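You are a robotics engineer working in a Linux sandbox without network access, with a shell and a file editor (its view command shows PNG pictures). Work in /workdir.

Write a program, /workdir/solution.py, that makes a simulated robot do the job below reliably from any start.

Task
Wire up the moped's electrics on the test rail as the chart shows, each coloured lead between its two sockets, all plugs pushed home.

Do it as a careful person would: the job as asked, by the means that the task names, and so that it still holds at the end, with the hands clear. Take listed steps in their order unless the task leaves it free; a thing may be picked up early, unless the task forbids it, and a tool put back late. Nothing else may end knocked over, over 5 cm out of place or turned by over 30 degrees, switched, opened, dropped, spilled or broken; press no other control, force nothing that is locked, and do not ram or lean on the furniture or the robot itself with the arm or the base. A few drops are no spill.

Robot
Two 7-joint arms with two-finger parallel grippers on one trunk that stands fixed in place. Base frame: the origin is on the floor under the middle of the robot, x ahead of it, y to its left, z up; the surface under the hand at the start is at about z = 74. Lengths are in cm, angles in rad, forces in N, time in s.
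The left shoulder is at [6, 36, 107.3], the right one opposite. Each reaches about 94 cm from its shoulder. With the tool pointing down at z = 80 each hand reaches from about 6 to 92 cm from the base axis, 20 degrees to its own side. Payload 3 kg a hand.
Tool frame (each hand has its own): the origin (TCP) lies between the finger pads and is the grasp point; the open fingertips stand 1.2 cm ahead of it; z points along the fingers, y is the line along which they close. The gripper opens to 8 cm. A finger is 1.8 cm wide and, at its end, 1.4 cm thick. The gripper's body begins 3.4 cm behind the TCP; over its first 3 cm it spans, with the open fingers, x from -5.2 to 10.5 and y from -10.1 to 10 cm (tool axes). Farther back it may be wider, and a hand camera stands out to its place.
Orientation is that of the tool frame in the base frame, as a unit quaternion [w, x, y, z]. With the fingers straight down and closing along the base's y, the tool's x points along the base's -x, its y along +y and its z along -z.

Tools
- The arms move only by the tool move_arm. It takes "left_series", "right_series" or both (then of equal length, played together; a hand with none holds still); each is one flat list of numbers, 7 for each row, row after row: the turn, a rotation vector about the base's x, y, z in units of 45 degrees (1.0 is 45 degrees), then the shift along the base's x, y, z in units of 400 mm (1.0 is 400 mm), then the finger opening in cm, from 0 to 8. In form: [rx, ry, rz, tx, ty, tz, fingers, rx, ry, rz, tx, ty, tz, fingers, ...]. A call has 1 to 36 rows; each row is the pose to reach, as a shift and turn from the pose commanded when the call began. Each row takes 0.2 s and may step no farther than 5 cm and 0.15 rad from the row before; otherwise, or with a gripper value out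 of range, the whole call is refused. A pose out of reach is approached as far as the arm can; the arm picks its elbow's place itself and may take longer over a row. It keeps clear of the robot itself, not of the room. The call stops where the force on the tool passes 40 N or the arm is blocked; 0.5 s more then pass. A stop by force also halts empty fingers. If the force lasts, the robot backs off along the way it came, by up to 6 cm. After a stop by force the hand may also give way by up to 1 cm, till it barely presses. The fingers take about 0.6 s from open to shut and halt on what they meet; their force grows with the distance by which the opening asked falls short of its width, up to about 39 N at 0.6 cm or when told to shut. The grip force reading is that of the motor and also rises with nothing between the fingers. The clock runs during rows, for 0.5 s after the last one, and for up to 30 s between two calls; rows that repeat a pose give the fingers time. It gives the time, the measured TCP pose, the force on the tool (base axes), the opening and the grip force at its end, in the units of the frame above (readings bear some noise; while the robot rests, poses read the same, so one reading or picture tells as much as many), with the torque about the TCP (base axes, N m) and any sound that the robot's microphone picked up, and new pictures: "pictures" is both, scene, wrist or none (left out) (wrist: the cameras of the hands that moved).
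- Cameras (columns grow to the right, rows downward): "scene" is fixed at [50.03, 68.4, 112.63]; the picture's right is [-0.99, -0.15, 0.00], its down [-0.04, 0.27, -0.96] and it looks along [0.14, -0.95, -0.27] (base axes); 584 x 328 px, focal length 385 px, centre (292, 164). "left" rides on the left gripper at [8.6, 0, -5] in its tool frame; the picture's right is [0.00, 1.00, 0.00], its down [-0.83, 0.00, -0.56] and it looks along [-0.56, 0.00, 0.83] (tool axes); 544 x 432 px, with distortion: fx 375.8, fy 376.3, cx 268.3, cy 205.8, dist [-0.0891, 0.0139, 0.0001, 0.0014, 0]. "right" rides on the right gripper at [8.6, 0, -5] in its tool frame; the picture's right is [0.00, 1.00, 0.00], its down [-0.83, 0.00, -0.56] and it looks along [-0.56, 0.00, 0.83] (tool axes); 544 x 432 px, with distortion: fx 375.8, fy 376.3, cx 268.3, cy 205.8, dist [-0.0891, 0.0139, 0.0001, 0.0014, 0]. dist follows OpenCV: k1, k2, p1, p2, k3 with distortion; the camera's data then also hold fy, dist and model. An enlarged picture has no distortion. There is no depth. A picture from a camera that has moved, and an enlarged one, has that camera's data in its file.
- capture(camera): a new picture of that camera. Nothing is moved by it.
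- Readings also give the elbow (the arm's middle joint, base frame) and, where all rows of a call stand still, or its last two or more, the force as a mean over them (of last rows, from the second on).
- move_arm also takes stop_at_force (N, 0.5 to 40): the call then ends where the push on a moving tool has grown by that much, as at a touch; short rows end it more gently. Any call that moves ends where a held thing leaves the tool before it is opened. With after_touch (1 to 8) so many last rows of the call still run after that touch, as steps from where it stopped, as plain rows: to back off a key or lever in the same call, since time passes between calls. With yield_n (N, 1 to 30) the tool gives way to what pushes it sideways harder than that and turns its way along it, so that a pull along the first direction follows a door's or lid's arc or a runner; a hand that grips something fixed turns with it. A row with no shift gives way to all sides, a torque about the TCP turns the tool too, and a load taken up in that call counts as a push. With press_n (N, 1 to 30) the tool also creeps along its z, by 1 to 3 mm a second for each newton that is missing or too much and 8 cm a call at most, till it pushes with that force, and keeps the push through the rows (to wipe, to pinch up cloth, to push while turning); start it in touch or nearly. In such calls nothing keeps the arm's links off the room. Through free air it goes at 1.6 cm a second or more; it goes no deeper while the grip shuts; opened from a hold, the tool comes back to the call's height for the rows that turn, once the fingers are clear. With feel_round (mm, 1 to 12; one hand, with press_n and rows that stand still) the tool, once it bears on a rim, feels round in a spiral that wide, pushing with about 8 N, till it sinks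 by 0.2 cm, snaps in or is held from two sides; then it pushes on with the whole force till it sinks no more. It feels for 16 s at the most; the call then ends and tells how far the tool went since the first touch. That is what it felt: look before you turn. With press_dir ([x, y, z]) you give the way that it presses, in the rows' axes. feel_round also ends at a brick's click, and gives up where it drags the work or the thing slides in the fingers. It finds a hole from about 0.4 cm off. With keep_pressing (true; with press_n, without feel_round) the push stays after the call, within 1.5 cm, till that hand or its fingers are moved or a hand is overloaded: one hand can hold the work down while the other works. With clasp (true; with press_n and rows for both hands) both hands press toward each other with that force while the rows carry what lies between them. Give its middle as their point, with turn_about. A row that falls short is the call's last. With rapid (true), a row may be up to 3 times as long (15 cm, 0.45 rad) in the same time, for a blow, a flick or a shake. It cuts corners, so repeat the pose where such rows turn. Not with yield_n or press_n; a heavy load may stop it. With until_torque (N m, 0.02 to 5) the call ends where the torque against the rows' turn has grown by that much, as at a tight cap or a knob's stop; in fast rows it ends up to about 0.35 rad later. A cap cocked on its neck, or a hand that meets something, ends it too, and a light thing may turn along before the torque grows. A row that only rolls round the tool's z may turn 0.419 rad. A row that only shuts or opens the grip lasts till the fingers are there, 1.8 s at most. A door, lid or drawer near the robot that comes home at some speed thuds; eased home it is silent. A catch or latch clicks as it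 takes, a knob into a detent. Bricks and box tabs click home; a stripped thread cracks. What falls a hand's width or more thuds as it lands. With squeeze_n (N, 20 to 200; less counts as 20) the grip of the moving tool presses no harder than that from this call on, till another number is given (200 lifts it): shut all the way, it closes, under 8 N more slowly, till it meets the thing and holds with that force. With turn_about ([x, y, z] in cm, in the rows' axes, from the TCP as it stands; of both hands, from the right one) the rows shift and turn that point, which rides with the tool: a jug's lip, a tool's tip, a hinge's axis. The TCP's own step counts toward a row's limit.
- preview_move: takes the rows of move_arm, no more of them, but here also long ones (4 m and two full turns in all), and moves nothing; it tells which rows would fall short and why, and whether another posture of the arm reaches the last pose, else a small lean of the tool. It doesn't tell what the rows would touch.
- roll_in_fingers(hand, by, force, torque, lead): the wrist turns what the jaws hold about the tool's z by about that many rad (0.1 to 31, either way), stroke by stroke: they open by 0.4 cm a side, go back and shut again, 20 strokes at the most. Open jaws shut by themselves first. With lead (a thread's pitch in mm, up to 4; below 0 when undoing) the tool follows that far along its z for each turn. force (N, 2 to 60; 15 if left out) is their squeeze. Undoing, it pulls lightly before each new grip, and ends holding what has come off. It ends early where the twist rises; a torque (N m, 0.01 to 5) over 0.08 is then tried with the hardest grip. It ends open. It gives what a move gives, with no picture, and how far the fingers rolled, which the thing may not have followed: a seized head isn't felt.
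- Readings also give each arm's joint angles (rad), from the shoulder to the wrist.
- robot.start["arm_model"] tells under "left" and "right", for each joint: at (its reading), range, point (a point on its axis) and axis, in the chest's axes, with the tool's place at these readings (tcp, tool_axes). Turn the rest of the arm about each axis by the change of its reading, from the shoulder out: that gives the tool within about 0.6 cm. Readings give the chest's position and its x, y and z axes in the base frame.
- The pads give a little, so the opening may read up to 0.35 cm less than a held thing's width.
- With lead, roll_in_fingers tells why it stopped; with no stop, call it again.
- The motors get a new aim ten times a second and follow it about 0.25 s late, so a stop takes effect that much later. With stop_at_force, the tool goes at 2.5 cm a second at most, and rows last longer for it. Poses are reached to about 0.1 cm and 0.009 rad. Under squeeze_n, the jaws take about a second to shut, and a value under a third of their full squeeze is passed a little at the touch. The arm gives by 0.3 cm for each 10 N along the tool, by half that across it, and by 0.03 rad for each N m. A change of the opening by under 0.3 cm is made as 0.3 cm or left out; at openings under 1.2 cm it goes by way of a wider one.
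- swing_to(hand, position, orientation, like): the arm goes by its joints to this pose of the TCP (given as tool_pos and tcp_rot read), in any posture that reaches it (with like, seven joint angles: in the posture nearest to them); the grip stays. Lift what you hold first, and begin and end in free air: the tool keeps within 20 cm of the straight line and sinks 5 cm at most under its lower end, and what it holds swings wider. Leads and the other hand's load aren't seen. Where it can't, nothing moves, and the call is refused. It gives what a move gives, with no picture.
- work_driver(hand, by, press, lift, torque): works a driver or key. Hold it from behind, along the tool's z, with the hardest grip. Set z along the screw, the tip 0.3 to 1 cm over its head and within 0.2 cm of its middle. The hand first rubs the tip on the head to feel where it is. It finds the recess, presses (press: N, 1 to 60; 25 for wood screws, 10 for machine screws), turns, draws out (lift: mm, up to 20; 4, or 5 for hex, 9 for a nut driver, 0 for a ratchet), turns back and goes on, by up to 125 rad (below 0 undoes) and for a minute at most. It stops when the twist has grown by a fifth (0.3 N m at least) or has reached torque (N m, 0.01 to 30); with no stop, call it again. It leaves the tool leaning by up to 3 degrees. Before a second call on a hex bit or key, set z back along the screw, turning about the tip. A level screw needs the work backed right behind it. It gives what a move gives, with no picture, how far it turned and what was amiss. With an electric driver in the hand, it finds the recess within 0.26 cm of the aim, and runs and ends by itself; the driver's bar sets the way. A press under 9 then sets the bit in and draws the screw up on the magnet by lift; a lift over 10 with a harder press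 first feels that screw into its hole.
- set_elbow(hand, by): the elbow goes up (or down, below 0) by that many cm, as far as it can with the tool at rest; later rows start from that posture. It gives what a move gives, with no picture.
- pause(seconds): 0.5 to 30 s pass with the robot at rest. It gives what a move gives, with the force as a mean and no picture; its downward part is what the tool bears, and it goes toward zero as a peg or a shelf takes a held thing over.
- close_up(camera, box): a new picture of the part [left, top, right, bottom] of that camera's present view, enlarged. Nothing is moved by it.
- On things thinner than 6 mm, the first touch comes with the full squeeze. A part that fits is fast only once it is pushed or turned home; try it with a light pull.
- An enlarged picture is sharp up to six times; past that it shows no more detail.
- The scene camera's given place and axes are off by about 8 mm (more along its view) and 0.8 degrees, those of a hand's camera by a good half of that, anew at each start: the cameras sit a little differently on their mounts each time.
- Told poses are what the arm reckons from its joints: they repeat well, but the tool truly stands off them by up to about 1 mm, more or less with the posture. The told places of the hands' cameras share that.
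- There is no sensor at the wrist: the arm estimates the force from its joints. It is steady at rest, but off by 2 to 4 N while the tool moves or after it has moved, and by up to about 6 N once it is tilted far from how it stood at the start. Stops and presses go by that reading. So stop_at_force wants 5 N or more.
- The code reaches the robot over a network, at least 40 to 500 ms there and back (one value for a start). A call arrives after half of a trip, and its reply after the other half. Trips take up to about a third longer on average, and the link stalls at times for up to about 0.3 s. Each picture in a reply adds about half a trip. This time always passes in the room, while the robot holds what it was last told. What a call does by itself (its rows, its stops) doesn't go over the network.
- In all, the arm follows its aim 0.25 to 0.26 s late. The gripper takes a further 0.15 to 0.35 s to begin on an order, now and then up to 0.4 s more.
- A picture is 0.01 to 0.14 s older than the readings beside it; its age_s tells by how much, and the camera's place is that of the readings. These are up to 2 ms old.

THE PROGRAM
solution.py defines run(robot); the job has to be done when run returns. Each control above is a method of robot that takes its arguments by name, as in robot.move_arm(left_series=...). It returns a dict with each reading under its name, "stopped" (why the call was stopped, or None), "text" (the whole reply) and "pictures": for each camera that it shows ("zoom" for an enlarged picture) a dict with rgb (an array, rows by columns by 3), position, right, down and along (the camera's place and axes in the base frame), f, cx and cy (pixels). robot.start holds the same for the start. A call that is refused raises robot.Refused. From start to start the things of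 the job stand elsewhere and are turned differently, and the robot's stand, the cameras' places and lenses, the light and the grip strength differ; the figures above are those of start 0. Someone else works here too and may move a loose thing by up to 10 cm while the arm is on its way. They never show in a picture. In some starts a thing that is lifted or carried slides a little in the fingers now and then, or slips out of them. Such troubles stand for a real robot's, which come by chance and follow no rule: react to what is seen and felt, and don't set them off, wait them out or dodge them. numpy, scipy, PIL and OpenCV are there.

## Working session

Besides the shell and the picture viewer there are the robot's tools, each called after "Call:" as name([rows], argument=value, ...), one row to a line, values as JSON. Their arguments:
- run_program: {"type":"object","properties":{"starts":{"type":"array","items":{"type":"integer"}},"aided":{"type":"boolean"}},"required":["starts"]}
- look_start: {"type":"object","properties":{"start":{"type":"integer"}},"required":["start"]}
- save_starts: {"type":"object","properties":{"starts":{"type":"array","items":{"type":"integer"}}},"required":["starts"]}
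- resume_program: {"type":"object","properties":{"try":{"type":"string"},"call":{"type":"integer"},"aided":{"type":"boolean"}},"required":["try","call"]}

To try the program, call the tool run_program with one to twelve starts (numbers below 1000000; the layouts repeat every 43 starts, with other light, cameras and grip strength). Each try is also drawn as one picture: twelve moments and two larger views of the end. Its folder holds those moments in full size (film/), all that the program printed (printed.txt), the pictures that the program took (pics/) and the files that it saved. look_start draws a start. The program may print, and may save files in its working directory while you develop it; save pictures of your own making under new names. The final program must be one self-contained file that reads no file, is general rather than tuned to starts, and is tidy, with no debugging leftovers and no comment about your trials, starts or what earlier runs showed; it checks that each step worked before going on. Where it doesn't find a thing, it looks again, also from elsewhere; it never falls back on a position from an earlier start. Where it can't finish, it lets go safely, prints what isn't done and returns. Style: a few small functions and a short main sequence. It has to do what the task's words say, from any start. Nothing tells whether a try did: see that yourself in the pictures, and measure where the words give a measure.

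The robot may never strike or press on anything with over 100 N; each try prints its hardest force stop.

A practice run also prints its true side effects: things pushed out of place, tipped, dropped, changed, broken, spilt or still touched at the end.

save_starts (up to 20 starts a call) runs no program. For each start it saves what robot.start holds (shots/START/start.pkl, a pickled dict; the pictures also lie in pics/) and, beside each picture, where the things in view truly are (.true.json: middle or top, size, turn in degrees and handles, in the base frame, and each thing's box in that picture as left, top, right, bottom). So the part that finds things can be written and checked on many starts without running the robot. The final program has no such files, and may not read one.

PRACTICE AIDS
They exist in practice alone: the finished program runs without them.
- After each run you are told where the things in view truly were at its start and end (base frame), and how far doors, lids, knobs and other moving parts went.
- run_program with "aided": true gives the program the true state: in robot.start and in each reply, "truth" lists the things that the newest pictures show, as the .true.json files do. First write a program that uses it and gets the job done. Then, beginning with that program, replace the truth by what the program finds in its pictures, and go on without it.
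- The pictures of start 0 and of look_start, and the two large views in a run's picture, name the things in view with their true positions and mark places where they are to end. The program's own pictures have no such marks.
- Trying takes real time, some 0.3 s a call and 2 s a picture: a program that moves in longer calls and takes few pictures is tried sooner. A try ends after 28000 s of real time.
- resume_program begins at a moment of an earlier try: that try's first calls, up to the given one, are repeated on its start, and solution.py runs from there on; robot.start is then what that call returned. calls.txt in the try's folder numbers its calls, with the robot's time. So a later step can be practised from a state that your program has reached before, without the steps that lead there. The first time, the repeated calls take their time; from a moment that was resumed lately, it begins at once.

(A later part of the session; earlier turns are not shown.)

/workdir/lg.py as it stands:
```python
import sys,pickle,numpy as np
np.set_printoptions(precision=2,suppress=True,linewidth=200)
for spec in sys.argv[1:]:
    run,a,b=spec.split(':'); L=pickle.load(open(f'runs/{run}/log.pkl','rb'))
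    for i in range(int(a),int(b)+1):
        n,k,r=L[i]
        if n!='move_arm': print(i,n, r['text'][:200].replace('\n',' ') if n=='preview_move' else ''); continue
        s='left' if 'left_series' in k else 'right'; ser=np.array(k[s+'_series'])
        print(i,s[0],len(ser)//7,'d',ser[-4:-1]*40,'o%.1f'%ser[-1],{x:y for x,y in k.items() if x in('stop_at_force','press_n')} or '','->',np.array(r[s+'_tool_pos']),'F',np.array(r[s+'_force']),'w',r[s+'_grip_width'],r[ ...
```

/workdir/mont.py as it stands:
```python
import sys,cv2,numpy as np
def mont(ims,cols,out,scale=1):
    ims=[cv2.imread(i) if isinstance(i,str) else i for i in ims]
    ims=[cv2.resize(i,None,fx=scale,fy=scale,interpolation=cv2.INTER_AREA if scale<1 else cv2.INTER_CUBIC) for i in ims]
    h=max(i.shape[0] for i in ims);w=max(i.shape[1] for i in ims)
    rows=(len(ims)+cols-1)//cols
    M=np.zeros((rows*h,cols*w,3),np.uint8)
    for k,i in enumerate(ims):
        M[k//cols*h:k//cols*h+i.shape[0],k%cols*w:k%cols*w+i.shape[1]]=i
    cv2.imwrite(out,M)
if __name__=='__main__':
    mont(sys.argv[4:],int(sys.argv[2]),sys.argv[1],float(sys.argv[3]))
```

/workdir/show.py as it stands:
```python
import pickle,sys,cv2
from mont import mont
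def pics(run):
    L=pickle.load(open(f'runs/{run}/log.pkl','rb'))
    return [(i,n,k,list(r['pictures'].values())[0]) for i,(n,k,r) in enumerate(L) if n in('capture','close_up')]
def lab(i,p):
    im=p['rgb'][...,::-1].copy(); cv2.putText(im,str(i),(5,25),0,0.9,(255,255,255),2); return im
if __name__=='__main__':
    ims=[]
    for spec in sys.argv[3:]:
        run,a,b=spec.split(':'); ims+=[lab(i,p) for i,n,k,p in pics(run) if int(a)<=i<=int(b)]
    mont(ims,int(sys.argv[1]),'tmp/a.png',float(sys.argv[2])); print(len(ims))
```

View /workdir/tmp/a.png

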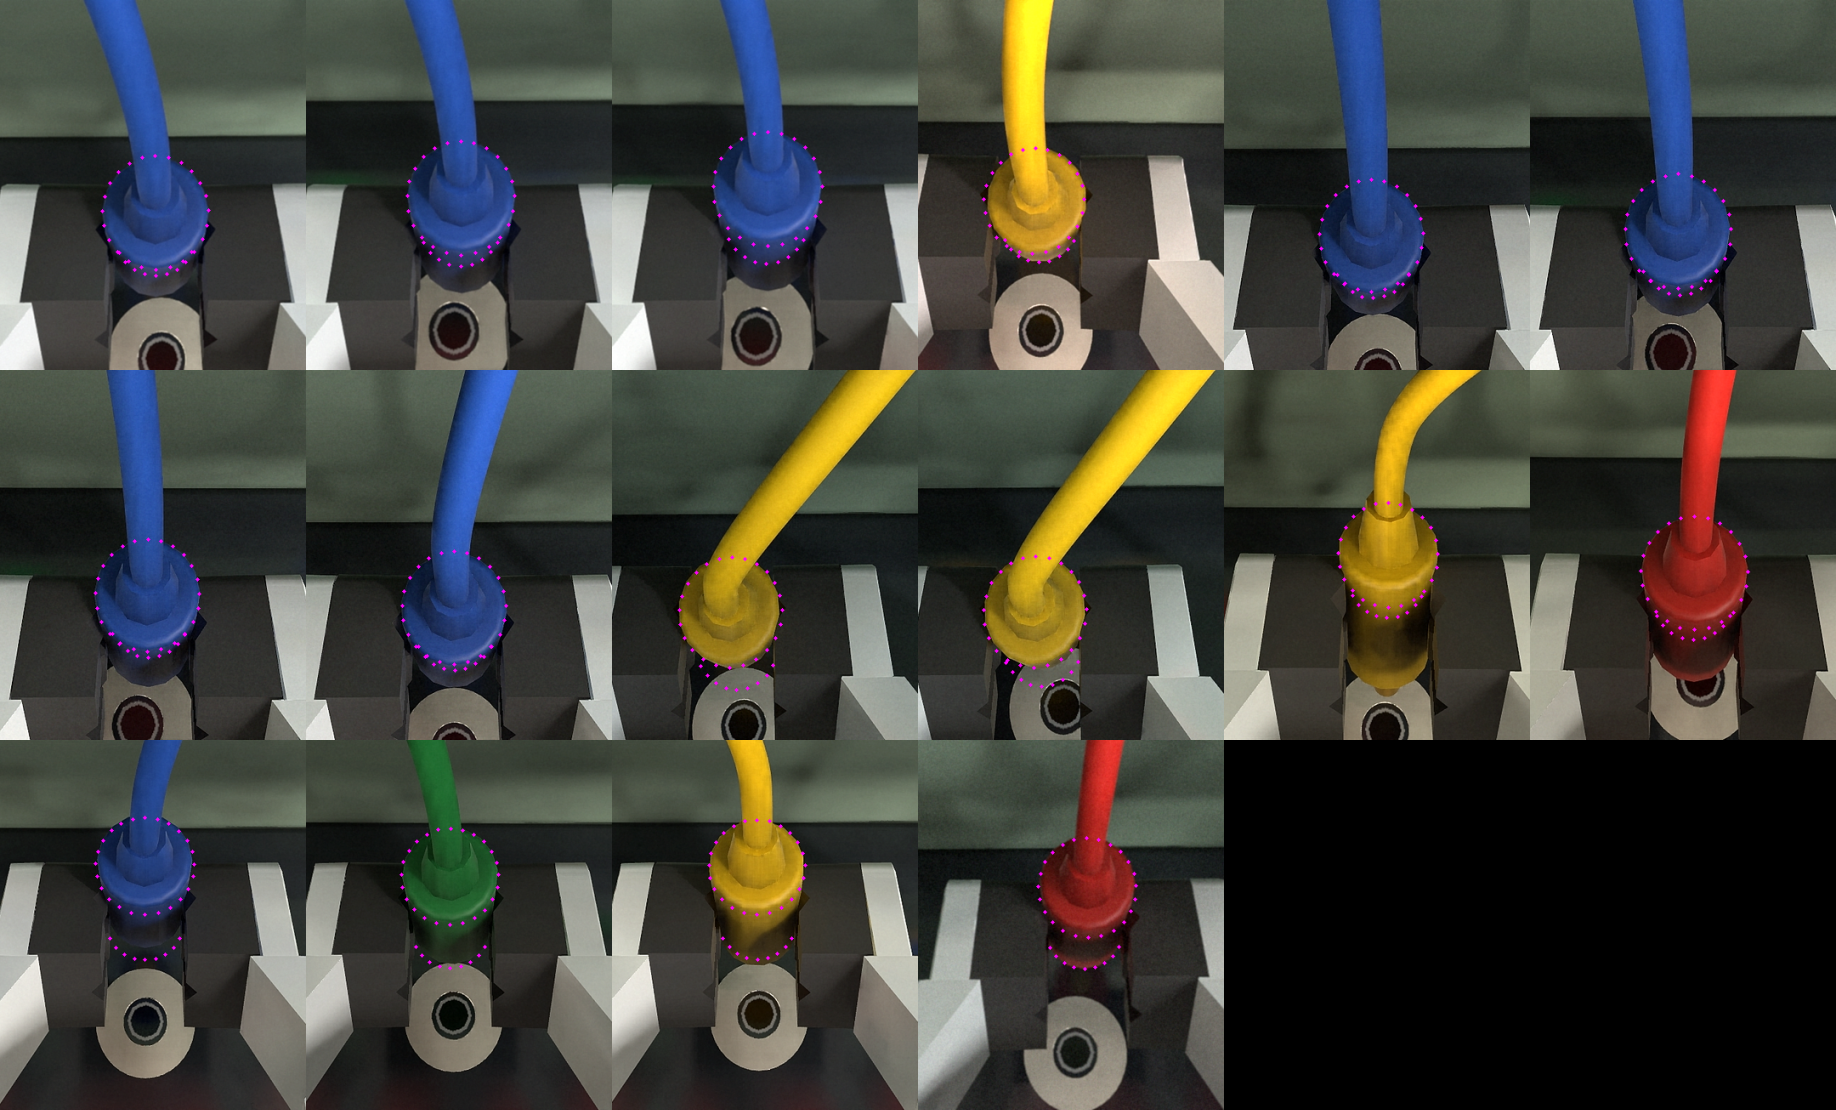

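```bash
cd /workdir && python3 lg.py 020_start30:251:284 | grep -v capture | cut -c1-140; python3 show.py 5 0.55 020_start24:441:452 020_start30:252:263 020_start30:462:472 020_start29:440:456
```

```text
251 r 4 d [-3.87  6.03  0.  ] o0.0 {'stop_at_force': 12} -> [ 57.21 -10.74  81.95] F [ 5.  -1.1 -1.5] w 0.17 35.0 STOP  
252 r 7 d [ 0.    0.   -6.35] o0.0 {'stop_at_force': 8} -> [ 57.07 -10.75  75.77] F [ 3.9 -1.3  1.9] w 0.17 35.1   
253 r 1 d [0. 0. 0.] o4.5  -> [ 58.3  -11.05  76.37] F [24.4 -3.6  3.5] w 4.19 0.0   
254 r 5 d [ 0.   0.  16.4] o4.5 {'stop_at_force': 12} -> [ 58.61 -11.31  81.67] F [13.9 -1.  -3.7] w 4.32 0.1 STOP  
255 r 1 d [-0.7   0.29 -3.03] o4.5  -> [ 58.18 -11.11  78.88] F [19.6 -3.2  0.4] w 4.22 0.0   
256 r 1 d [0. 0. 0.] o6.0  -> [ 59.09 -11.38  79.1 ] F [10.7 -1.3  0.1] w 5.81 0.0   
257 r 4 d [ 0.    0.   13.36] o6.0 {'stop_at_force': 12} -> [ 59.28 -11.41  80.56] F [ 8.5 -1.1 -1.3] w 5.87 0.1 STOP  
258 r 1 d [-0.69  0.19 -0.96] o6.0  -> [ 58.93 -11.35  79.77] F [18.6 -1.7 -0.2] w 5.71 0.1   
259 r 1 d [0. 0. 0.] o8.0  -> [ 59.96 -11.56  80.04] F [15.8 -0.4 -0.2] w 7.72 0.1   
260 r 4 d [ 0.   0.  12.4] o8.0 {'stop_at_force': 12} -> [ 60.23 -11.61  81.55] F [11.3  0.1 -0.8] w 7.79 0.1 STOP  
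261 r 1 d [-0.82  0.2  -0.98] o8.0  -> [ 59.79 -11.56  80.63] F [22.7 -0.2 -1.4] w 7.62 0.1   
262 r 11 d [-1.12 -5.99 27.4 ] o2.4  -> [ 59.93 -12.95  88.22] F [ 18.9   7.8 -15. ] w 2.15 0.0 STOP  
263 r 1 d [0. 0. 0.] o4.5  -> [ 60.36 -12.76  87.69] F [11.   5.  -6.3] w 4.29 0.0   
264 r 1 d [0.   0.   3.78] o4.5 {'stop_at_force': 12} -> [ 60.57 -12.74  88.22] F [10.6  5.3 -6.2] w 4.29 0.1 STOP  
265 r 1 d [-0.32 -0.1   0.  ] o4.5  -> [ 60.4  -12.82  88.19] F [14.6  6.3 -8.2] w 4.22 0.1   
266 r 1 d [0. 0. 0.] o6.0  -> [ 60.83 -12.55  87.78] F [ 9.1  3.9 -5.1] w 5.87 0.0   
267 r 1 d [0.   0.   3.78] o6.0 {'stop_at_force': 12} -> [ 61.02 -12.62  88.2 ] F [ 9.7  4.  -6.4] w 5.84 0.1 STOP  
268 r 1 d [-0.38 -0.11  0.01] o6.0  -> [ 60.83 -12.67  88.21] F [15.1  5.4 -9.3] w 5.78 0.1   
269 r 1 d [0. 0. 0.] o8.0  -> [ 61.28 -12.36  87.71] F [11.   5.4 -5.2] w 7.79 0.0   
270 r 1 d [0.   0.   3.79] o8.0 {'stop_at_force': 12} -> [ 61.57 -12.3   88.2 ] F [ 9.9  5.2 -5.2] w 7.82 0.0 STOP  
271 r 1 d [-0.47 -0.22  0.01] o8.0  -> [ 61.28 -12.55  88.1 ] F [15.8  7.5 -8.2] w 7.72 0.2   
272 r 8 d [-2.82 -0.48 19.77] o2.4  -> [ 61.3  -12.57  90.01] F [ 1.8  1.3 -1.3] w 3.53 0.0 STOP  
273 r 1 d [0. 0. 0.] o4.5  -> [ 61.44 -12.48  89.95] F [ 3.7  1.9 -4.3] w 4.42 0.0   
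274 r 1 d [0.   0.   1.99] o4.5 {'stop_at_force': 12} -> [ 61.63 -12.51  90.59] F [ 7.1  3.8 -6.1] w 4.39 0.0 STOP  
275 r 1 d [-0.16 -0.03 -0.29] o4.5  -> [ 61.34 -12.55  90.28] F [ 8.5  3.7 -6.6] w 4.36 0.1   
276 r 1 d [0. 0. 0.] o6.0  -> [ 61.62 -12.44  89.89] F [ 5.9  3.8 -4.7] w 5.94 0.0   
277 r 1 d [0.  0.  1.7] o6.0 {'stop_at_force': 12} -> [ 61.79 -12.4   90.23] F [ 6.4  3.6 -5.7] w 5.94 0.1 STOP  
278 r 1 d [-0.16 -0.07  0.04] o6.0  -> [ 61.68 -12.44  90.32] F [ 9.   4.6 -6.6] w 5.91 0.1   
279 r 1 d [0. 0. 0.] o8.0  -> [ 61.99 -12.29  89.96] F [ 6.6  3.8 -3.9] w 7.92 0.0   
280 r 1 d [0.   0.   1.73] o8.0 {'stop_at_force': 12} -> [ 62.19 -12.27  90.32] F [ 5.3  3.1 -4.5] w 7.92 0.0 STOP  
281 r 1 d [-0.28 -0.1  -0.03] o8.0  -> [ 62.06 -12.37  90.31] F [ 8.6  3.1 -5.9] w 7.89 0.1   
282 r 7 d [-3.62 -2.68 17.68] o2.4  -> [ 62.24 -12.62  91.99] F [ 0.8  0.7 -3.1] w 3.66 0.0 STOP  
283 r 7 d [-3.95 -4.42 15.98] o2.4  -> [ 62.25 -13.02  93.19] F [-1.8  0.   1. ] w 5.31 3.0 STOP  
284 r 6 d [-3.96  0.37 14.78] o2.4  -> [ 58.33 -12.59 107.76] F [-1.   1.1 -1.2] w 2.44 0.0   
12
```

```bash
cd /workdir && cat build.sh && wc -l src/*.py && cat src/00_head.py src/10_view.py src/20_arm.py
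```

```text
#!/bin/sh
cd /workdir; cat src/*.py > prog.py; if [ "$1" = final ]; then cp prog.py solution.py; else cat prog.py dev_tail.py > solution.py; fi; python3 -c "import solution"
   78 src/00_head.py
   39 src/10_view.py
  131 src/20_arm.py
   88 src/30_rail.py
   27 src/35_survey.py
  122 src/40_plugs.py
  186 src/50_bench.py
  207 src/60_steps.py
  107 src/70_main.py
  985 total
"""Wires the moped's test rail: five leads, ten plugs, each pushed home into the socket that the chart gives it.

The hands' cameras are first calibrated on the rail's sockets. Then, step by step, the bench is looked over and either
a plug is put in, or a lead is towed to free ground because it is in the way or its plug cannot be taken cleanly.
"""
from collections import Counter
from contextlib import contextmanager, suppress

import cv2
import numpy as np
from scipy.ndimage import map_coordinates
from scipy.optimize import least_squares
from scipy.spatial.transform import Rotation

# The rail's sockets from left to right, and the wiring chart.
SOCKETS = ["COIL", "SPARK", "POWER", "HORN", "FEED", "BEEP", "DIP", "REAR", "HEAD", "TAIL"]
CHART = {"green": ("BEEP", "HORN"), "white": ("DIP", "HEAD"), "blue": ("SPARK", "COIL"),
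         "yellow": ("POWER", "FEED"), "red": ("REAR", "TAIL")}
WIRING = {colour: sorted(SOCKETS.index(name) for name in names) for colour, names in CHART.items()}

# Tints against the bench top: log(red / green), log(blue / green). White is told by its brightness.
TINTS = {"blue": (-0.38, 0.77), "green": (-0.71, -0.45), "red": (1.29, 0.03), "yellow": (0.31, -1.33)}

# The work, in cm.
TABLE_Z = 74.0
SOCKET_Z, SOCKET_PITCH, RING_RADIUS = TABLE_Z + 4.0, 5.2, 0.95
BODY_RADIUS, BODY_HALF, PIN_LENGTH, SLEEVE_LENGTH = 0.64, 1.3, 1.3, 0.8
LYING_Z = TABLE_Z + BODY_RADIUS
LEAD_LENGTH, LOOP_DEPTH = 40, 21  # from plug to plug; how far out from the rail a plugged-in lead lies

# The hand, in cm in the tool frame.
CAMERA_AT, CAMERA_ALONG = np.array([8.6, 0, -5]), np.array([-0.56, 0, 0.83])
HAND_CORNERS = np.array([[x, side * y, z] for side in (1, -1) for x, y, z in
                         [(-2.2, 10.2, -3.4), (2.2, 10.2, -3.4), (-5.3, 4, -4.5), (10.5, 4.5, -4), (8, 7, -25)]])
FINGER_THICKNESS = 1.4
SHOULDERS = np.array([[6, 36, 107.3], [6, -36, 107.3]])  # base frame
LEAST_REACH, EASY_REACH = 33, 46  # in plan from a shoulder: to a cable, and to a plug
FINGER_ROW, FINGER_BOX = 315, [150, 240, 390, 432]  # where the fingers show in a hand's picture
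MIDDLE_BOX = [132, 98, 404, 314]

# How the hand works.
TILT = np.radians(22)  # with a plug: keeps the gripper off the rail, and its camera off the bench
GRIP_Z, GRIP_BACK = TABLE_Z + 1.45, 0.5  # the TCP at a plug: its height, and how far behind the body's middle
PINCH_Z, CARRY_Z, SAFE_Z = TABLE_Z + 1.2, TABLE_Z + 8, TABLE_Z + 18
OPENING, PUSH_FORCE = 2.4, 28
EASY_POSTURE = [0, -0.4, 0, 2.4, 0, 1.1, 0]  # the joint angles of a parked arm, roughly
POSTURE_LEEWAY = [1.1, np.pi, 1.1, np.pi, 1.9, 1.2, np.pi]
HOME_GAP = 0.12  # at most, between a plug's body and the rail
MOST_STEPS = 60
UP = np.array([0.0, 0.0, 1.0])


class Trouble(Exception):
    """A step did not work out."""


def heading(yaw):
    return np.array([np.cos(yaw), np.sin(yaw), 0.0])


def hand_turn(yaw, tilt):
    """Fingers down, then tipped toward the heading yaw by tilt; the camera is behind them."""
    return Rotation.from_euler("z", yaw) * Rotation.from_euler("y", np.pi - tilt)


def wrap(angle):
    return (angle + np.pi) % (2 * np.pi) - np.pi


def at_height(point, z):
    return np.array([point[0], point[1], z])


def apart(a, b):
    """The distance in plan."""
    return np.linalg.norm((a - b)[..., :2], axis=-1)


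# ---------------------------------------------------------------- cameras and arms

class View:
    """A picture with its camera; mount is the camera's shift and turn from its told place."""

    def __init__(self, picture, mount=np.zeros(6)):
        self.picture, self.rgb = picture, picture["rgb"]
        axes = np.array([picture["right"], picture["down"], picture["along"]], float).T
        self.eye = np.array(picture["position"], float) + axes @ mount[:3]
        self.axes = axes @ Rotation.from_rotvec(mount[3:]).as_matrix()
        self.focal = np.array([picture["f"], picture.get("fy", picture["f"])])
        self.centre = np.array([picture["cx"], picture["cy"]]) - 0.5
        self.dist = np.array(picture.get("dist", np.zeros(5)), float)

    def depth(self, points):
        return (np.asarray(points) - self.eye) @ self.axes[:, 2]

    def pixels(self, points):
        local = (np.asarray(points) - self.eye) @ self.axes
        flat = np.clip(local[..., :2] / np.maximum(local[..., 2:], 0.1), -1.3, 1.3)
        x, y = flat[..., 0], flat[..., 1]
        r2, (k1, k2, p1, p2, k3) = x * x + y * y, self.dist
        gain = 1 + r2 * (k1 + r2 * (k2 + r2 * k3))
        bent = np.stack([x * gain + 2 * p1 * x * y + p2 * (r2 + 2 * x * x),
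                         y * gain + 2 * p2 * x * y + p1 * (r2 + 2 * y * y)], -1)
        return bent * self.focal + self.centre

    def shows(self, points, margin=0):
        pixels = self.pixels(points)
        return np.all((pixels >= margin) & (pixels <= np.array(self.rgb.shape[1::-1]) - 1 - margin), -1)

    def on_plane(self, pixels, z):
        """The points at height z that are seen at these pixels."""
        matrix = np.array([[self.focal[0], 0, self.centre[0]], [0, self.focal[1], self.centre[1]], [0, 0, 1]])
        flat = cv2.undistortPoints(np.array(pixels, float).reshape(-1, 1, 2), matrix, self.dist).reshape(-1, 2)
        rays = np.c_[flat, np.ones(len(flat))] @ self.axes.T
        return self.eye + rays * ((z - self.eye[2]) / np.minimum(rays[:, 2:], -1e-3))


class Arm:
    """One arm with its camera. aim and aim_turn are the pose that it was last told."""

    def __init__(self, robot, side):
        self.robot, self.side, self.sign = robot, side, 1 if side == "left" else -1
        self.mount, self.rail, self.opening = np.zeros(6), None, 8.0
        self.read(robot.start)
        self.aim, self.aim_turn = self.position, self.turn

    def read(self, reply):
        w, x, y, z = reply[self.side + "_tcp_rot"]
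        self.position, self.turn = np.array(reply[self.side + "_tool_pos"]), Rotation.from_quat([x, y, z, w])
        self.force, self.width = np.array(reply[self.side + "_force"]), reply[self.side + "_grip_width"]
        self.stopped, self.snapped = reply["stopped"], "snap" in reply["text"]
        self.twisted = np.any(np.abs(np.subtract(reply[self.side + "_joint angles"], EASY_POSTURE)) > POSTURE_LEEWAY)

    def series(self, poses, step=None):
        """The rows of move_arm through these poses (position, turn); without step, one long row for each."""
        rows, here, facing = [], self.aim, self.aim_turn
        for position, turn in poses:
            twist = (turn * facing.inv()).as_rotvec()
            count = int(max(np.linalg.norm(position - here) / step, np.linalg.norm(twist) / 0.14)) + 1 if step else 1
            for part in np.arange(1, count + 1) / count:
                turned = Rotation.from_rotvec(twist * part) * facing * self.aim_turn.inv()
                shift = here + (position - here) * part - self.aim
                rows += [*(turned.as_rotvec() / (np.pi / 4)), *(shift / 40), self.opening]
            here, facing = position, turn
        return [float(value) for value in rows]

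    def reaches(self, poses):
        reply = self.robot.preview_move(**{self.side + "_series": self.series(poses)})
        return "fall short" not in reply["text"]

    def move(self, position=None, turn=None, opening=None, step=4.0, **options):
        """Goes straight to the pose; tells whether it got there without a stop."""
        pose = (self.aim if position is None else np.array(position, float), self.aim_turn if turn is None else turn)
        self.opening = self.opening if opening is None else opening
        while True:
            rows = self.series([pose], step)
            self.read(self.robot.move_arm(**{self.side + "_series": rows[:7 * 36]}, **options))
            last = np.array(rows[:7 * 36][-7:])
            if self.stopped:
                self.aim, self.aim_turn = self.position, self.turn
                return False
            self.aim = self.aim + 40 * last[3:6]
            self.aim_turn = Rotation.from_rotvec(last[:3] * np.pi / 4) * self.aim_turn
            if len(rows) <= 7 * 36:
                return True

    def travel(self, position, turn=None, opening=None, step=4.0, slack=1.5, **options):
        """A move that has to arrive, to within slack."""
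        arrived = self.move(position, turn, opening, step, **options)
        miss, twist = self.position - self.aim, (self.turn * self.aim_turn.inv()).as_rotvec()
        self.aim = self.aim + miss * (0.4 if np.linalg.norm(miss) < 0.2 else 1)
        self.aim_turn = Rotation.from_rotvec(twist * (0.4 if np.linalg.norm(twist) < 0.012 else 1)) * self.aim_turn
        if not arrived or max(np.linalg.norm(miss), 10 * np.linalg.norm(twist)) > slack:
            raise Trouble(f"the {self.side} hand did not get to its place ({self.stopped or 'it fell short'})")

    def swing(self, position, turn):
        """Goes to the pose by the joints, and so into an easy posture."""
        with suppress(self.robot.Refused):
            self.read(self.robot.swing_to(hand=self.side, position=position.tolist(), like=EASY_POSTURE,
                                          orientation=np.roll(turn.as_quat(), 1).tolist()))
            self.aim, self.aim_turn = self.position, self.turn

    def press(self):
        """Pushes toward the rail firmly, then takes most of the push off; tells whether something snapped in.

        The arm sags and swerves under this load, so it aims a little upward and toward its own shoulder's side.
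        """
        way = self.rail.inward + 0.22 * UP + (self.sign * SHOULDERS[0, 1] - self.position[1]) / 180 * self.rail.leftward
        way, rows = way / np.linalg.norm(way), self.series([(self.aim, self.aim_turn)] * 10)
        self.read(self.robot.move_arm(**{self.side + "_series": rows}, press_n=PUSH_FORCE, press_dir=way.tolist()))
        self.aim, self.aim_turn, snapped = self.position, self.turn, self.snapped
        if not self.stopped:
            self.move(self.aim - 0.6 * way)
        return snapped

    def look(self, box=None):
        if box is None:
            return View(self.robot.capture(camera=self.side)["pictures"][self.side], self.mount)
        return View(self.robot.close_up(camera=self.side, box=box)["pictures"]["zoom"], self.mount)

    def look_at(self, point, distance, yaw, tilt, box=None):
        """Takes a picture with the point in its middle."""
        turn = hand_turn(yaw, tilt)
        self.travel(point - turn.apply(CAMERA_AT + distance * CAMERA_ALONG), turn, OPENING, slack=20)
        return self.look(box)

    def let_go(self):
        """Opens and rises gently; a cable that hangs on a finger is shed by opening wider."""
        for opening in (4.5, 6.0, 8.0):
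            if self.position[2] > SAFE_Z - 1:
                return
            low = self.aim
            self.move(opening=opening)
            if not self.move(at_height(low, SAFE_Z), stop_at_force=12):
                self.move((low + self.aim) / 2)

    def shed(self):
        """Lowers a lead that hangs on a finger to the bench, and rolls the hand both ways so that it slides off."""
        turn = hand_turn(self.rail.yaw, 0)
        self.travel(self.rail.place(27, 5 * self.sign, self.position[2]), turn)
        self.travel(at_height(self.aim, TABLE_Z + 12), opening=8.0, step=2)
        for roll in np.radians([70, -70, 0]):
            self.move(turn=Rotation.from_rotvec(roll * self.rail.inward) * turn, stop_at_force=15)

    def park(self):
        """Goes aside, and there untwists the arm if its joints have wandered."""
        place, turn = np.array([46.0, 46.0 * self.sign, 108.0]), hand_turn(0, 0)
        if np.linalg.norm(self.position - place) > 1:
            if self.position[2] < SAFE_Z - 1:
                self.travel(at_height(self.aim, SAFE_Z), slack=np.inf)
            self.travel(place, turn, slack=np.inf)
        if self.twisted or np.linalg.norm(self.position - place) > 1:
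            self.swing(place, turn)


def arm_for(arms, poses):
    """The nearer arm that reaches the poses, or None; the other one is parked."""
    y = np.mean([position[1] for position, _ in (poses[0], poses[-1])])
    near, far = sorted(arms, key=lambda arm: -arm.sign * y)
    for arm, other in [(near, far), (far, near)]:
        other.park()
        if arm.twisted:
            arm.swing(arm.aim, arm.aim_turn)
        if arm.reaches(poses):
            return arm
    return None
```

View /workdir/tmp/a.png

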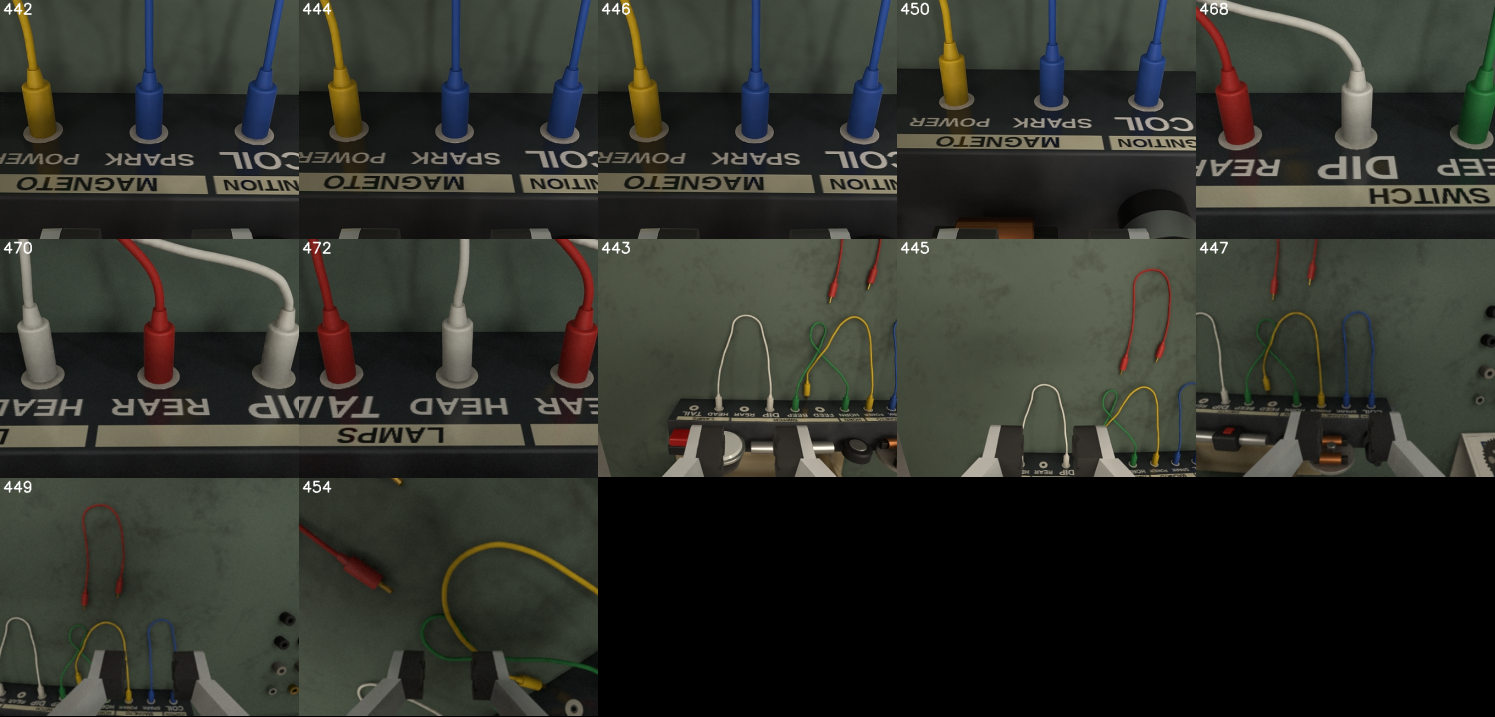

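```bash
cd /workdir && cat src/30_rail.py src/35_survey.py src/40_plugs.py
```

```text
# ---------------------------------------------------------------- the rail

class Rail:
    """The row of sockets: its middle, and the heading in which plugs go in."""

    def __init__(self, middle, yaw):
        self.middle, self.yaw = np.array(middle, float), yaw
        self.inward, self.leftward = heading(yaw), heading(yaw + np.pi / 2)
        self.sockets = self.middle + np.outer(4.5 - np.arange(10), self.leftward) * SOCKET_PITCH

    def place(self, out, left, z):
        """The point so far out from the face and so far left of the middle, at height z."""
        return (self.middle - out * self.inward + left * self.leftward) * [1, 1, 0] + z * UP

    def out(self, points):
        return (self.middle - points) @ self.inward

    def left(self, points):
        return (points - self.middle) @ self.leftward


def find_rings(view):
    """The middles (pixels) of the light rings round free sockets."""
    grey = cv2.GaussianBlur(view.rgb.astype(np.float32).mean(2), (0, 0), 0.7)
    grey = cv2.resize(grey, None, fx=2, fy=2, interpolation=cv2.INTER_CUBIC)
    found = []
    for level in np.geomspace(25, 200, 14):
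        outlines, family = cv2.findContours((grey > level).astype(np.uint8), cv2.RETR_CCOMP, cv2.CHAIN_APPROX_NONE)
        for outline, (_, _, child, parent) in zip(outlines, family[0] if outlines else []):
            if parent >= 0 or child < 0 or not 40 < len(outline) < 900:
                continue
            centre, size, angle = cv2.fitEllipse(outline)
            c, s = np.cos(np.radians(angle)), np.sin(np.radians(angle))
            to_unit = np.array([[c, -s], [s, c]]) * 2 / np.maximum(size, 1)
            rim = np.linalg.norm((outline[:, 0] - centre) @ to_unit, axis=1)
            holes = [outlines[k][:, 0] for k in np.flatnonzero(family[0][:, 3] == family[0][child, 3])]
            hole = np.linalg.norm((max(holes, key=len) - centre) @ to_unit, axis=1)
            pixel = (np.array(centre) - 0.5) / 2
            width = max(size) / 4 * view.depth(view.on_plane(pixel, SOCKET_Z)[0]) / view.focal[0]
            if rim.std() < 0.012 + 0.6 / min(size) and hole.max() < 0.62 and hole.std() < 0.09 \
                    and 0.75 < width / RING_RADIUS < 1.4:
                found.append(pixel)
    rings = []
    for pixel in found:
        same = [other for other in found if np.hypot(*(other - pixel)) < 2.5]
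        if len(same) > 1 and all(np.hypot(*(ring - pixel)) > 5 for ring in rings):
            rings.append(np.median(same, axis=0))
    return np.array(rings).reshape(-1, 2)


def rail_through(points):
    """The rail whose sockets best match these points, or None unless both end sockets are among them."""
    best, most = None, 6
    for first in points:
        for last in points:
            span = first - last
            if span[1] > 0 and abs(np.linalg.norm(span) / (9 * SOCKET_PITCH) - 1) < 0.05:
                row = first - np.outer(np.arange(10) / 9, span)
                count = np.sum(np.linalg.norm(row[:, None] - points, axis=2).min(1) < 0.7)
                if count > most:
                    best, most = Rail((first + last) / 2, np.arctan2(-span[0], span[1])), count
    return best


def match_rings(view, rail, within):
    """Pairs (socket number, pixel) for the rings seen within so many cm of a socket."""
    pairs = []
    for pixel in find_rings(view):
        gaps = np.linalg.norm(view.pixels(rail.sockets) - pixel, axis=1) * view.depth(rail.sockets) / view.focal[0]
        if gaps.min() < within:
            pairs.append((int(gaps.argmin()), pixel))
    return pairs


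def calibrate(views, rail):
    """Fits the rail and the camera's mount to the rings in views from several sides."""
    seen = [(view, match_rings(view, rail, 1.5)) for view in views]
    seen = [(view, [k for k, _ in pairs], np.array([p for _, p in pairs])) for view, pairs in seen if len(pairs) > 1]

    def misses(x):
        sockets = Rail(x[:3], x[3]).sockets
        rings = [(View(view.picture, x[4:]).pixels(sockets[ks]) - pixels).ravel() / 0.4 for view, ks, pixels in seen]
        return np.concatenate(rings + [[(x[2] - SOCKET_Z) / 0.05], x[4:7] / 0.4, x[7:] / 0.008])

    x = least_squares(misses, np.r_[rail.middle, rail.yaw, np.zeros(6)], loss="soft_l1", f_scale=2).x
    return Rail(x[:3], x[3]), x[4:]


def find_rail(arm):
    """Looks for the row of sockets, from one place after another."""
    points = np.zeros((0, 3))
    for x, y, z in [(76, 0, 48), (76, 15, 38), (76, -15, 38), (70, 0, 55), (84, 0, 50)]:
        view = arm.look_at(np.array([x, y, SOCKET_Z]), z, 0, np.radians(20))
        for part in [view, arm.look([0, 100, 290, 330]), arm.look([254, 100, 544, 330])]:
            rings = find_rings(part)
            points = np.r_[points, part.on_plane(rings, SOCKET_Z)] if len(rings) else points
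            rail = rail_through(points)
            if rail is not None:
                return rail
    raise Trouble("the rail's sockets were not found")


def survey(arm, rail):
    """Views this arm's half of the rail from several sides, and calibrates its camera on it."""
    stations, views = [(0, 30, 0, 20), (4, 24, -35, 20), (8, 27, 0, -5), (14, 24, 35, 20), (14, 20, 0, 25)], []
    for farther in (0, 4, -3):
        views += [arm.look_at(rail.place(0, left * arm.sign, SOCKET_Z), distance + farther,
                              rail.yaw + np.radians(yaw) * arm.sign, np.radians(tilt))
                  for left, distance, yaw, tilt in stations]
        if sum(len(match_rings(view, rail, 1.5)) > 1 for view in views) >= 4:
            arm.rail, arm.mount = calibrate(views, rail)
            return
    raise Trouble(f"the {arm.side} camera does not show the sockets well enough")


# ---------------------------------------------------------------- plugs in pictures

class Plug:
    """The middle of a plug's body, and the way that its pin points."""

    def __init__(self, colour, centre, yaw, pitch=0.0, match=0.0):
        self.colour, self.centre, self.yaw, self.pitch, self.match = colour, np.array(centre), yaw, pitch, match
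        self.axis = heading(yaw) * np.cos(pitch) + UP * np.sin(pitch)
        self.side = heading(yaw + np.pi / 2)

    def at(self, along):
        return self.centre + along * self.axis

    def circle(self, along, radius):
        angles = np.linspace(0, 2 * np.pi, 24, endpoint=False)[:, None]
        return self.at(along) + radius * (np.cos(angles) * self.side + np.sin(angles) * np.cross(self.axis, self.side))

    def outside(self, view, pixels, rear, front):
        """How many pixels these lie outside the outline of the part between two circles (along, radius)."""
        corners = view.pixels(np.r_[self.circle(*rear), self.circle(*front)])
        hull = corners[cv2.convexHull(corners.astype(np.float32), returnPoints=False)[:, 0]]
        edges = np.roll(hull, -1, 0) - hull
        normals = np.c_[edges[:, 1], -edges[:, 0]] / np.linalg.norm(edges, axis=1, keepdims=True)
        return (pixels @ normals.T - (hull * normals).sum(1)).max(1)


def colour_shares(view, rail):
    """For each lead's colour, a picture of how much of each pixel has it (0 to 1)."""
    out, left = np.mgrid[1:45:0.5, -35:35:0.5].reshape(2, -1, 1)
    points = rail.place(out, left, TABLE_Z)
    columns, rows = view.pixels(points[view.shows(points)]).round().astype(int).T
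    bench = np.median(view.rgb[rows, columns], axis=0).astype(np.float32) + 3
    ratio = (cv2.GaussianBlur(view.rgb.astype(np.float32), (0, 0), 0.8) + 3) / bench
    tint = np.log(ratio[..., ::2] / ratio[..., 1:2])
    shares = {}
    for colour, (a, b) in TINTS.items():
        along = (tint[..., 0] * a + tint[..., 1] * b) / (a * a + b * b)
        across = np.abs(tint[..., 0] * b - tint[..., 1] * a) / (a * a + b * b)
        shares[colour] = np.clip((along - 0.15) / 0.7, 0, 1) * (across < 0.55 * along)
    light = ratio.min(2)
    around = cv2.medianBlur(np.clip(light[::4, ::4] * 80, 0, 255).astype(np.uint8), 31) / 80
    around = np.maximum(cv2.resize(around, light.shape[::-1]), 0.6)
    shares["white"] = np.clip((light / around - 1.15) / 0.6, 0, 1) * (np.linalg.norm(tint - 0.08, axis=2) < 0.3)
    return {colour: share.astype(np.float32) for colour, share in shares.items()}


def hangs_on_hand(view, rail):
    """Whether a lead dangles from the fingers: so near the camera, its cable shows as thick as a plug on the bench."""
    thick = [cv2.erode((share > 0.25).astype(np.uint8), np.ones((7, 7))) for share in colour_shares(view, rail).values()]
    return max(mask[FINGER_ROW - 115:FINGER_ROW - 25, 170:370].any(1).mean() for mask in thick) > 0.7


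def fit_lying_plug(view, shares, guess):
    """Fits the outline of a plug that lies on the bench to its colour in a picture."""
    scale = view.focal[0] / view.depth(guess.centre)
    stride = int(scale / 14) + 1
    pixels = np.mgrid[:view.rgb.shape[1]:stride, :view.rgb.shape[0]:stride].reshape(2, -1).T
    pixels = pixels[np.abs(pixels - view.pixels(guess.centre)).max(1) < 4 * scale]
    pixels = pixels[guess.outside(view, pixels, (-2.4, 1.15), (2.0, 1.15)) < 0]
    there = {colour: share[pixels[:, 1], pixels[:, 0]] for colour, share in shares.items()}
    seen = there.pop(guess.colour)
    uncovered = np.max(list(there.values()), 0) < np.maximum(seen, 0.25)
    pixels, seen = pixels[uncovered], seen[uncovered]
    parts = [((-BODY_HALF, BODY_RADIUS), (BODY_HALF, BODY_RADIUS)),
             ((-BODY_HALF - SLEEVE_LENGTH, 0.28), (-BODY_HALF, 0.38)), ((-3.2, 0.19), (-BODY_HALF, 0.19))]

    def posed(x):
        return Plug(guess.colour, at_height(guess.centre[:2] + x[:2], LYING_Z), wrap(guess.yaw + x[2]))

    def drawn(plug):
        outside = np.min([plug.outside(view, pixels, *part) for part in parts], 0)
        return 0.5 - 0.5 * np.tanh(outside / (0.7 + 0.02 * scale))

    if len(seen) < 50:
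        return posed(np.zeros(3))
    plug = posed(least_squares(lambda x: drawn(posed(x)) - seen, np.zeros(3),
                               x_scale=0.2, xtol=1e-3, ftol=1e-3, max_nfev=20).x)
    plug.match = 1 - np.abs(drawn(plug) - seen).sum() / max(drawn(plug).sum(), 1)
    return plug


def find_circle(view, rail, centres, radius, degrees, colour_weight=0):
    """Of these centres, the one whose circle, facing out from the rail, is best outlined on black at these angles."""
    smooth = cv2.GaussianBlur(view.rgb.astype(np.float32), (0, 0), 1.5)
    light = np.log(smooth.max(2) + colour_weight * np.ptp(smooth, axis=2) + 5)
    spokes = np.outer(np.cos(np.radians(degrees)), rail.leftward) + np.outer(np.sin(np.radians(degrees)), UP)
    inner, outer = [map_coordinates(light, view.pixels(centres[:, None] + r * spokes).T[::-1], order=1, mode="nearest")
                    for r in (radius - 0.04, radius + 0.04)]
    scores = np.tanh((inner - outer) / 0.4).mean(0)
    return centres[scores.argmax()], scores.max()


def find_hole(view, rail, socket, degrees):
    """Where this picture shows the socket, by the edge of its ring."""
    shifts = np.mgrid[-0.4:0.41:0.02, -0.4:0.41:0.02].reshape(2, -1).T @ [rail.leftward, UP]
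    hole, score = find_circle(view, rail, rail.sockets[socket] + shifts, RING_RADIUS, degrees)
    return hole if score > 0.8 else rail.sockets[socket]


def find_gap(view, rail, colour, socket):
    """How far the plug in this socket stands out from home, by its shoulder; None if no such plug is there."""
    hole, outs = find_hole(view, rail, socket, np.arange(-10, 191, 10)), np.arange(1.2, 4.6, 0.02)
    flanks = hole - outs[:, None, None] * rail.inward + np.outer([0.5, -0.5], rail.leftward) - 0.3 * UP
    share = map_coordinates(colour_shares(view, rail)[colour], view.pixels(flanks).T[::-1], order=1).mean(0)
    if share[outs < 2 * BODY_HALF].mean() < 0.2:
        return None
    return outs[np.cumsum(share - 0.5 * share[outs < 2 * BODY_HALF].mean()).argmax()] - 2 * BODY_HALF


def find_held_plug(view, rail, expected):
    """The plug between the fingers, seen from behind: its place by its rear rim, its pitch by the front one."""
    ray = expected.at(-BODY_HALF) - view.eye
    shifts = np.mgrid[-0.8:0.81:0.1, -0.36:0.37:0.02, -0.7:0.71:0.02].reshape(3, -1).T
    rears = expected.at(-BODY_HALF) + shifts @ [ray / np.linalg.norm(ray), rail.leftward, UP]
    rear, match = find_circle(view, rail, rears, BODY_RADIUS, np.r_[-60:21:10, 160:241:10], colour_weight=2)
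    pitches = np.radians(np.arange(-7, 25, 0.25))[:, None]
    fronts = rear + 2 * BODY_HALF * (np.cos(pitches) * rail.inward + np.sin(pitches) * UP)
    fronts = fronts[view.pixels(fronts + BODY_RADIUS * UP)[:, 1] > view.pixels(rear + BODY_RADIUS * UP)[1] + 7]
    front, score = find_circle(view, rail, fronts, BODY_RADIUS, np.arange(50, 131, 10))
    front = front if score > 0.6 else rear + 2 * BODY_HALF * rail.inward
    return Plug(expected.colour, (rear + front) / 2, rail.yaw, np.arcsin((front - rear)[2] / (2 * BODY_HALF)), match)
```

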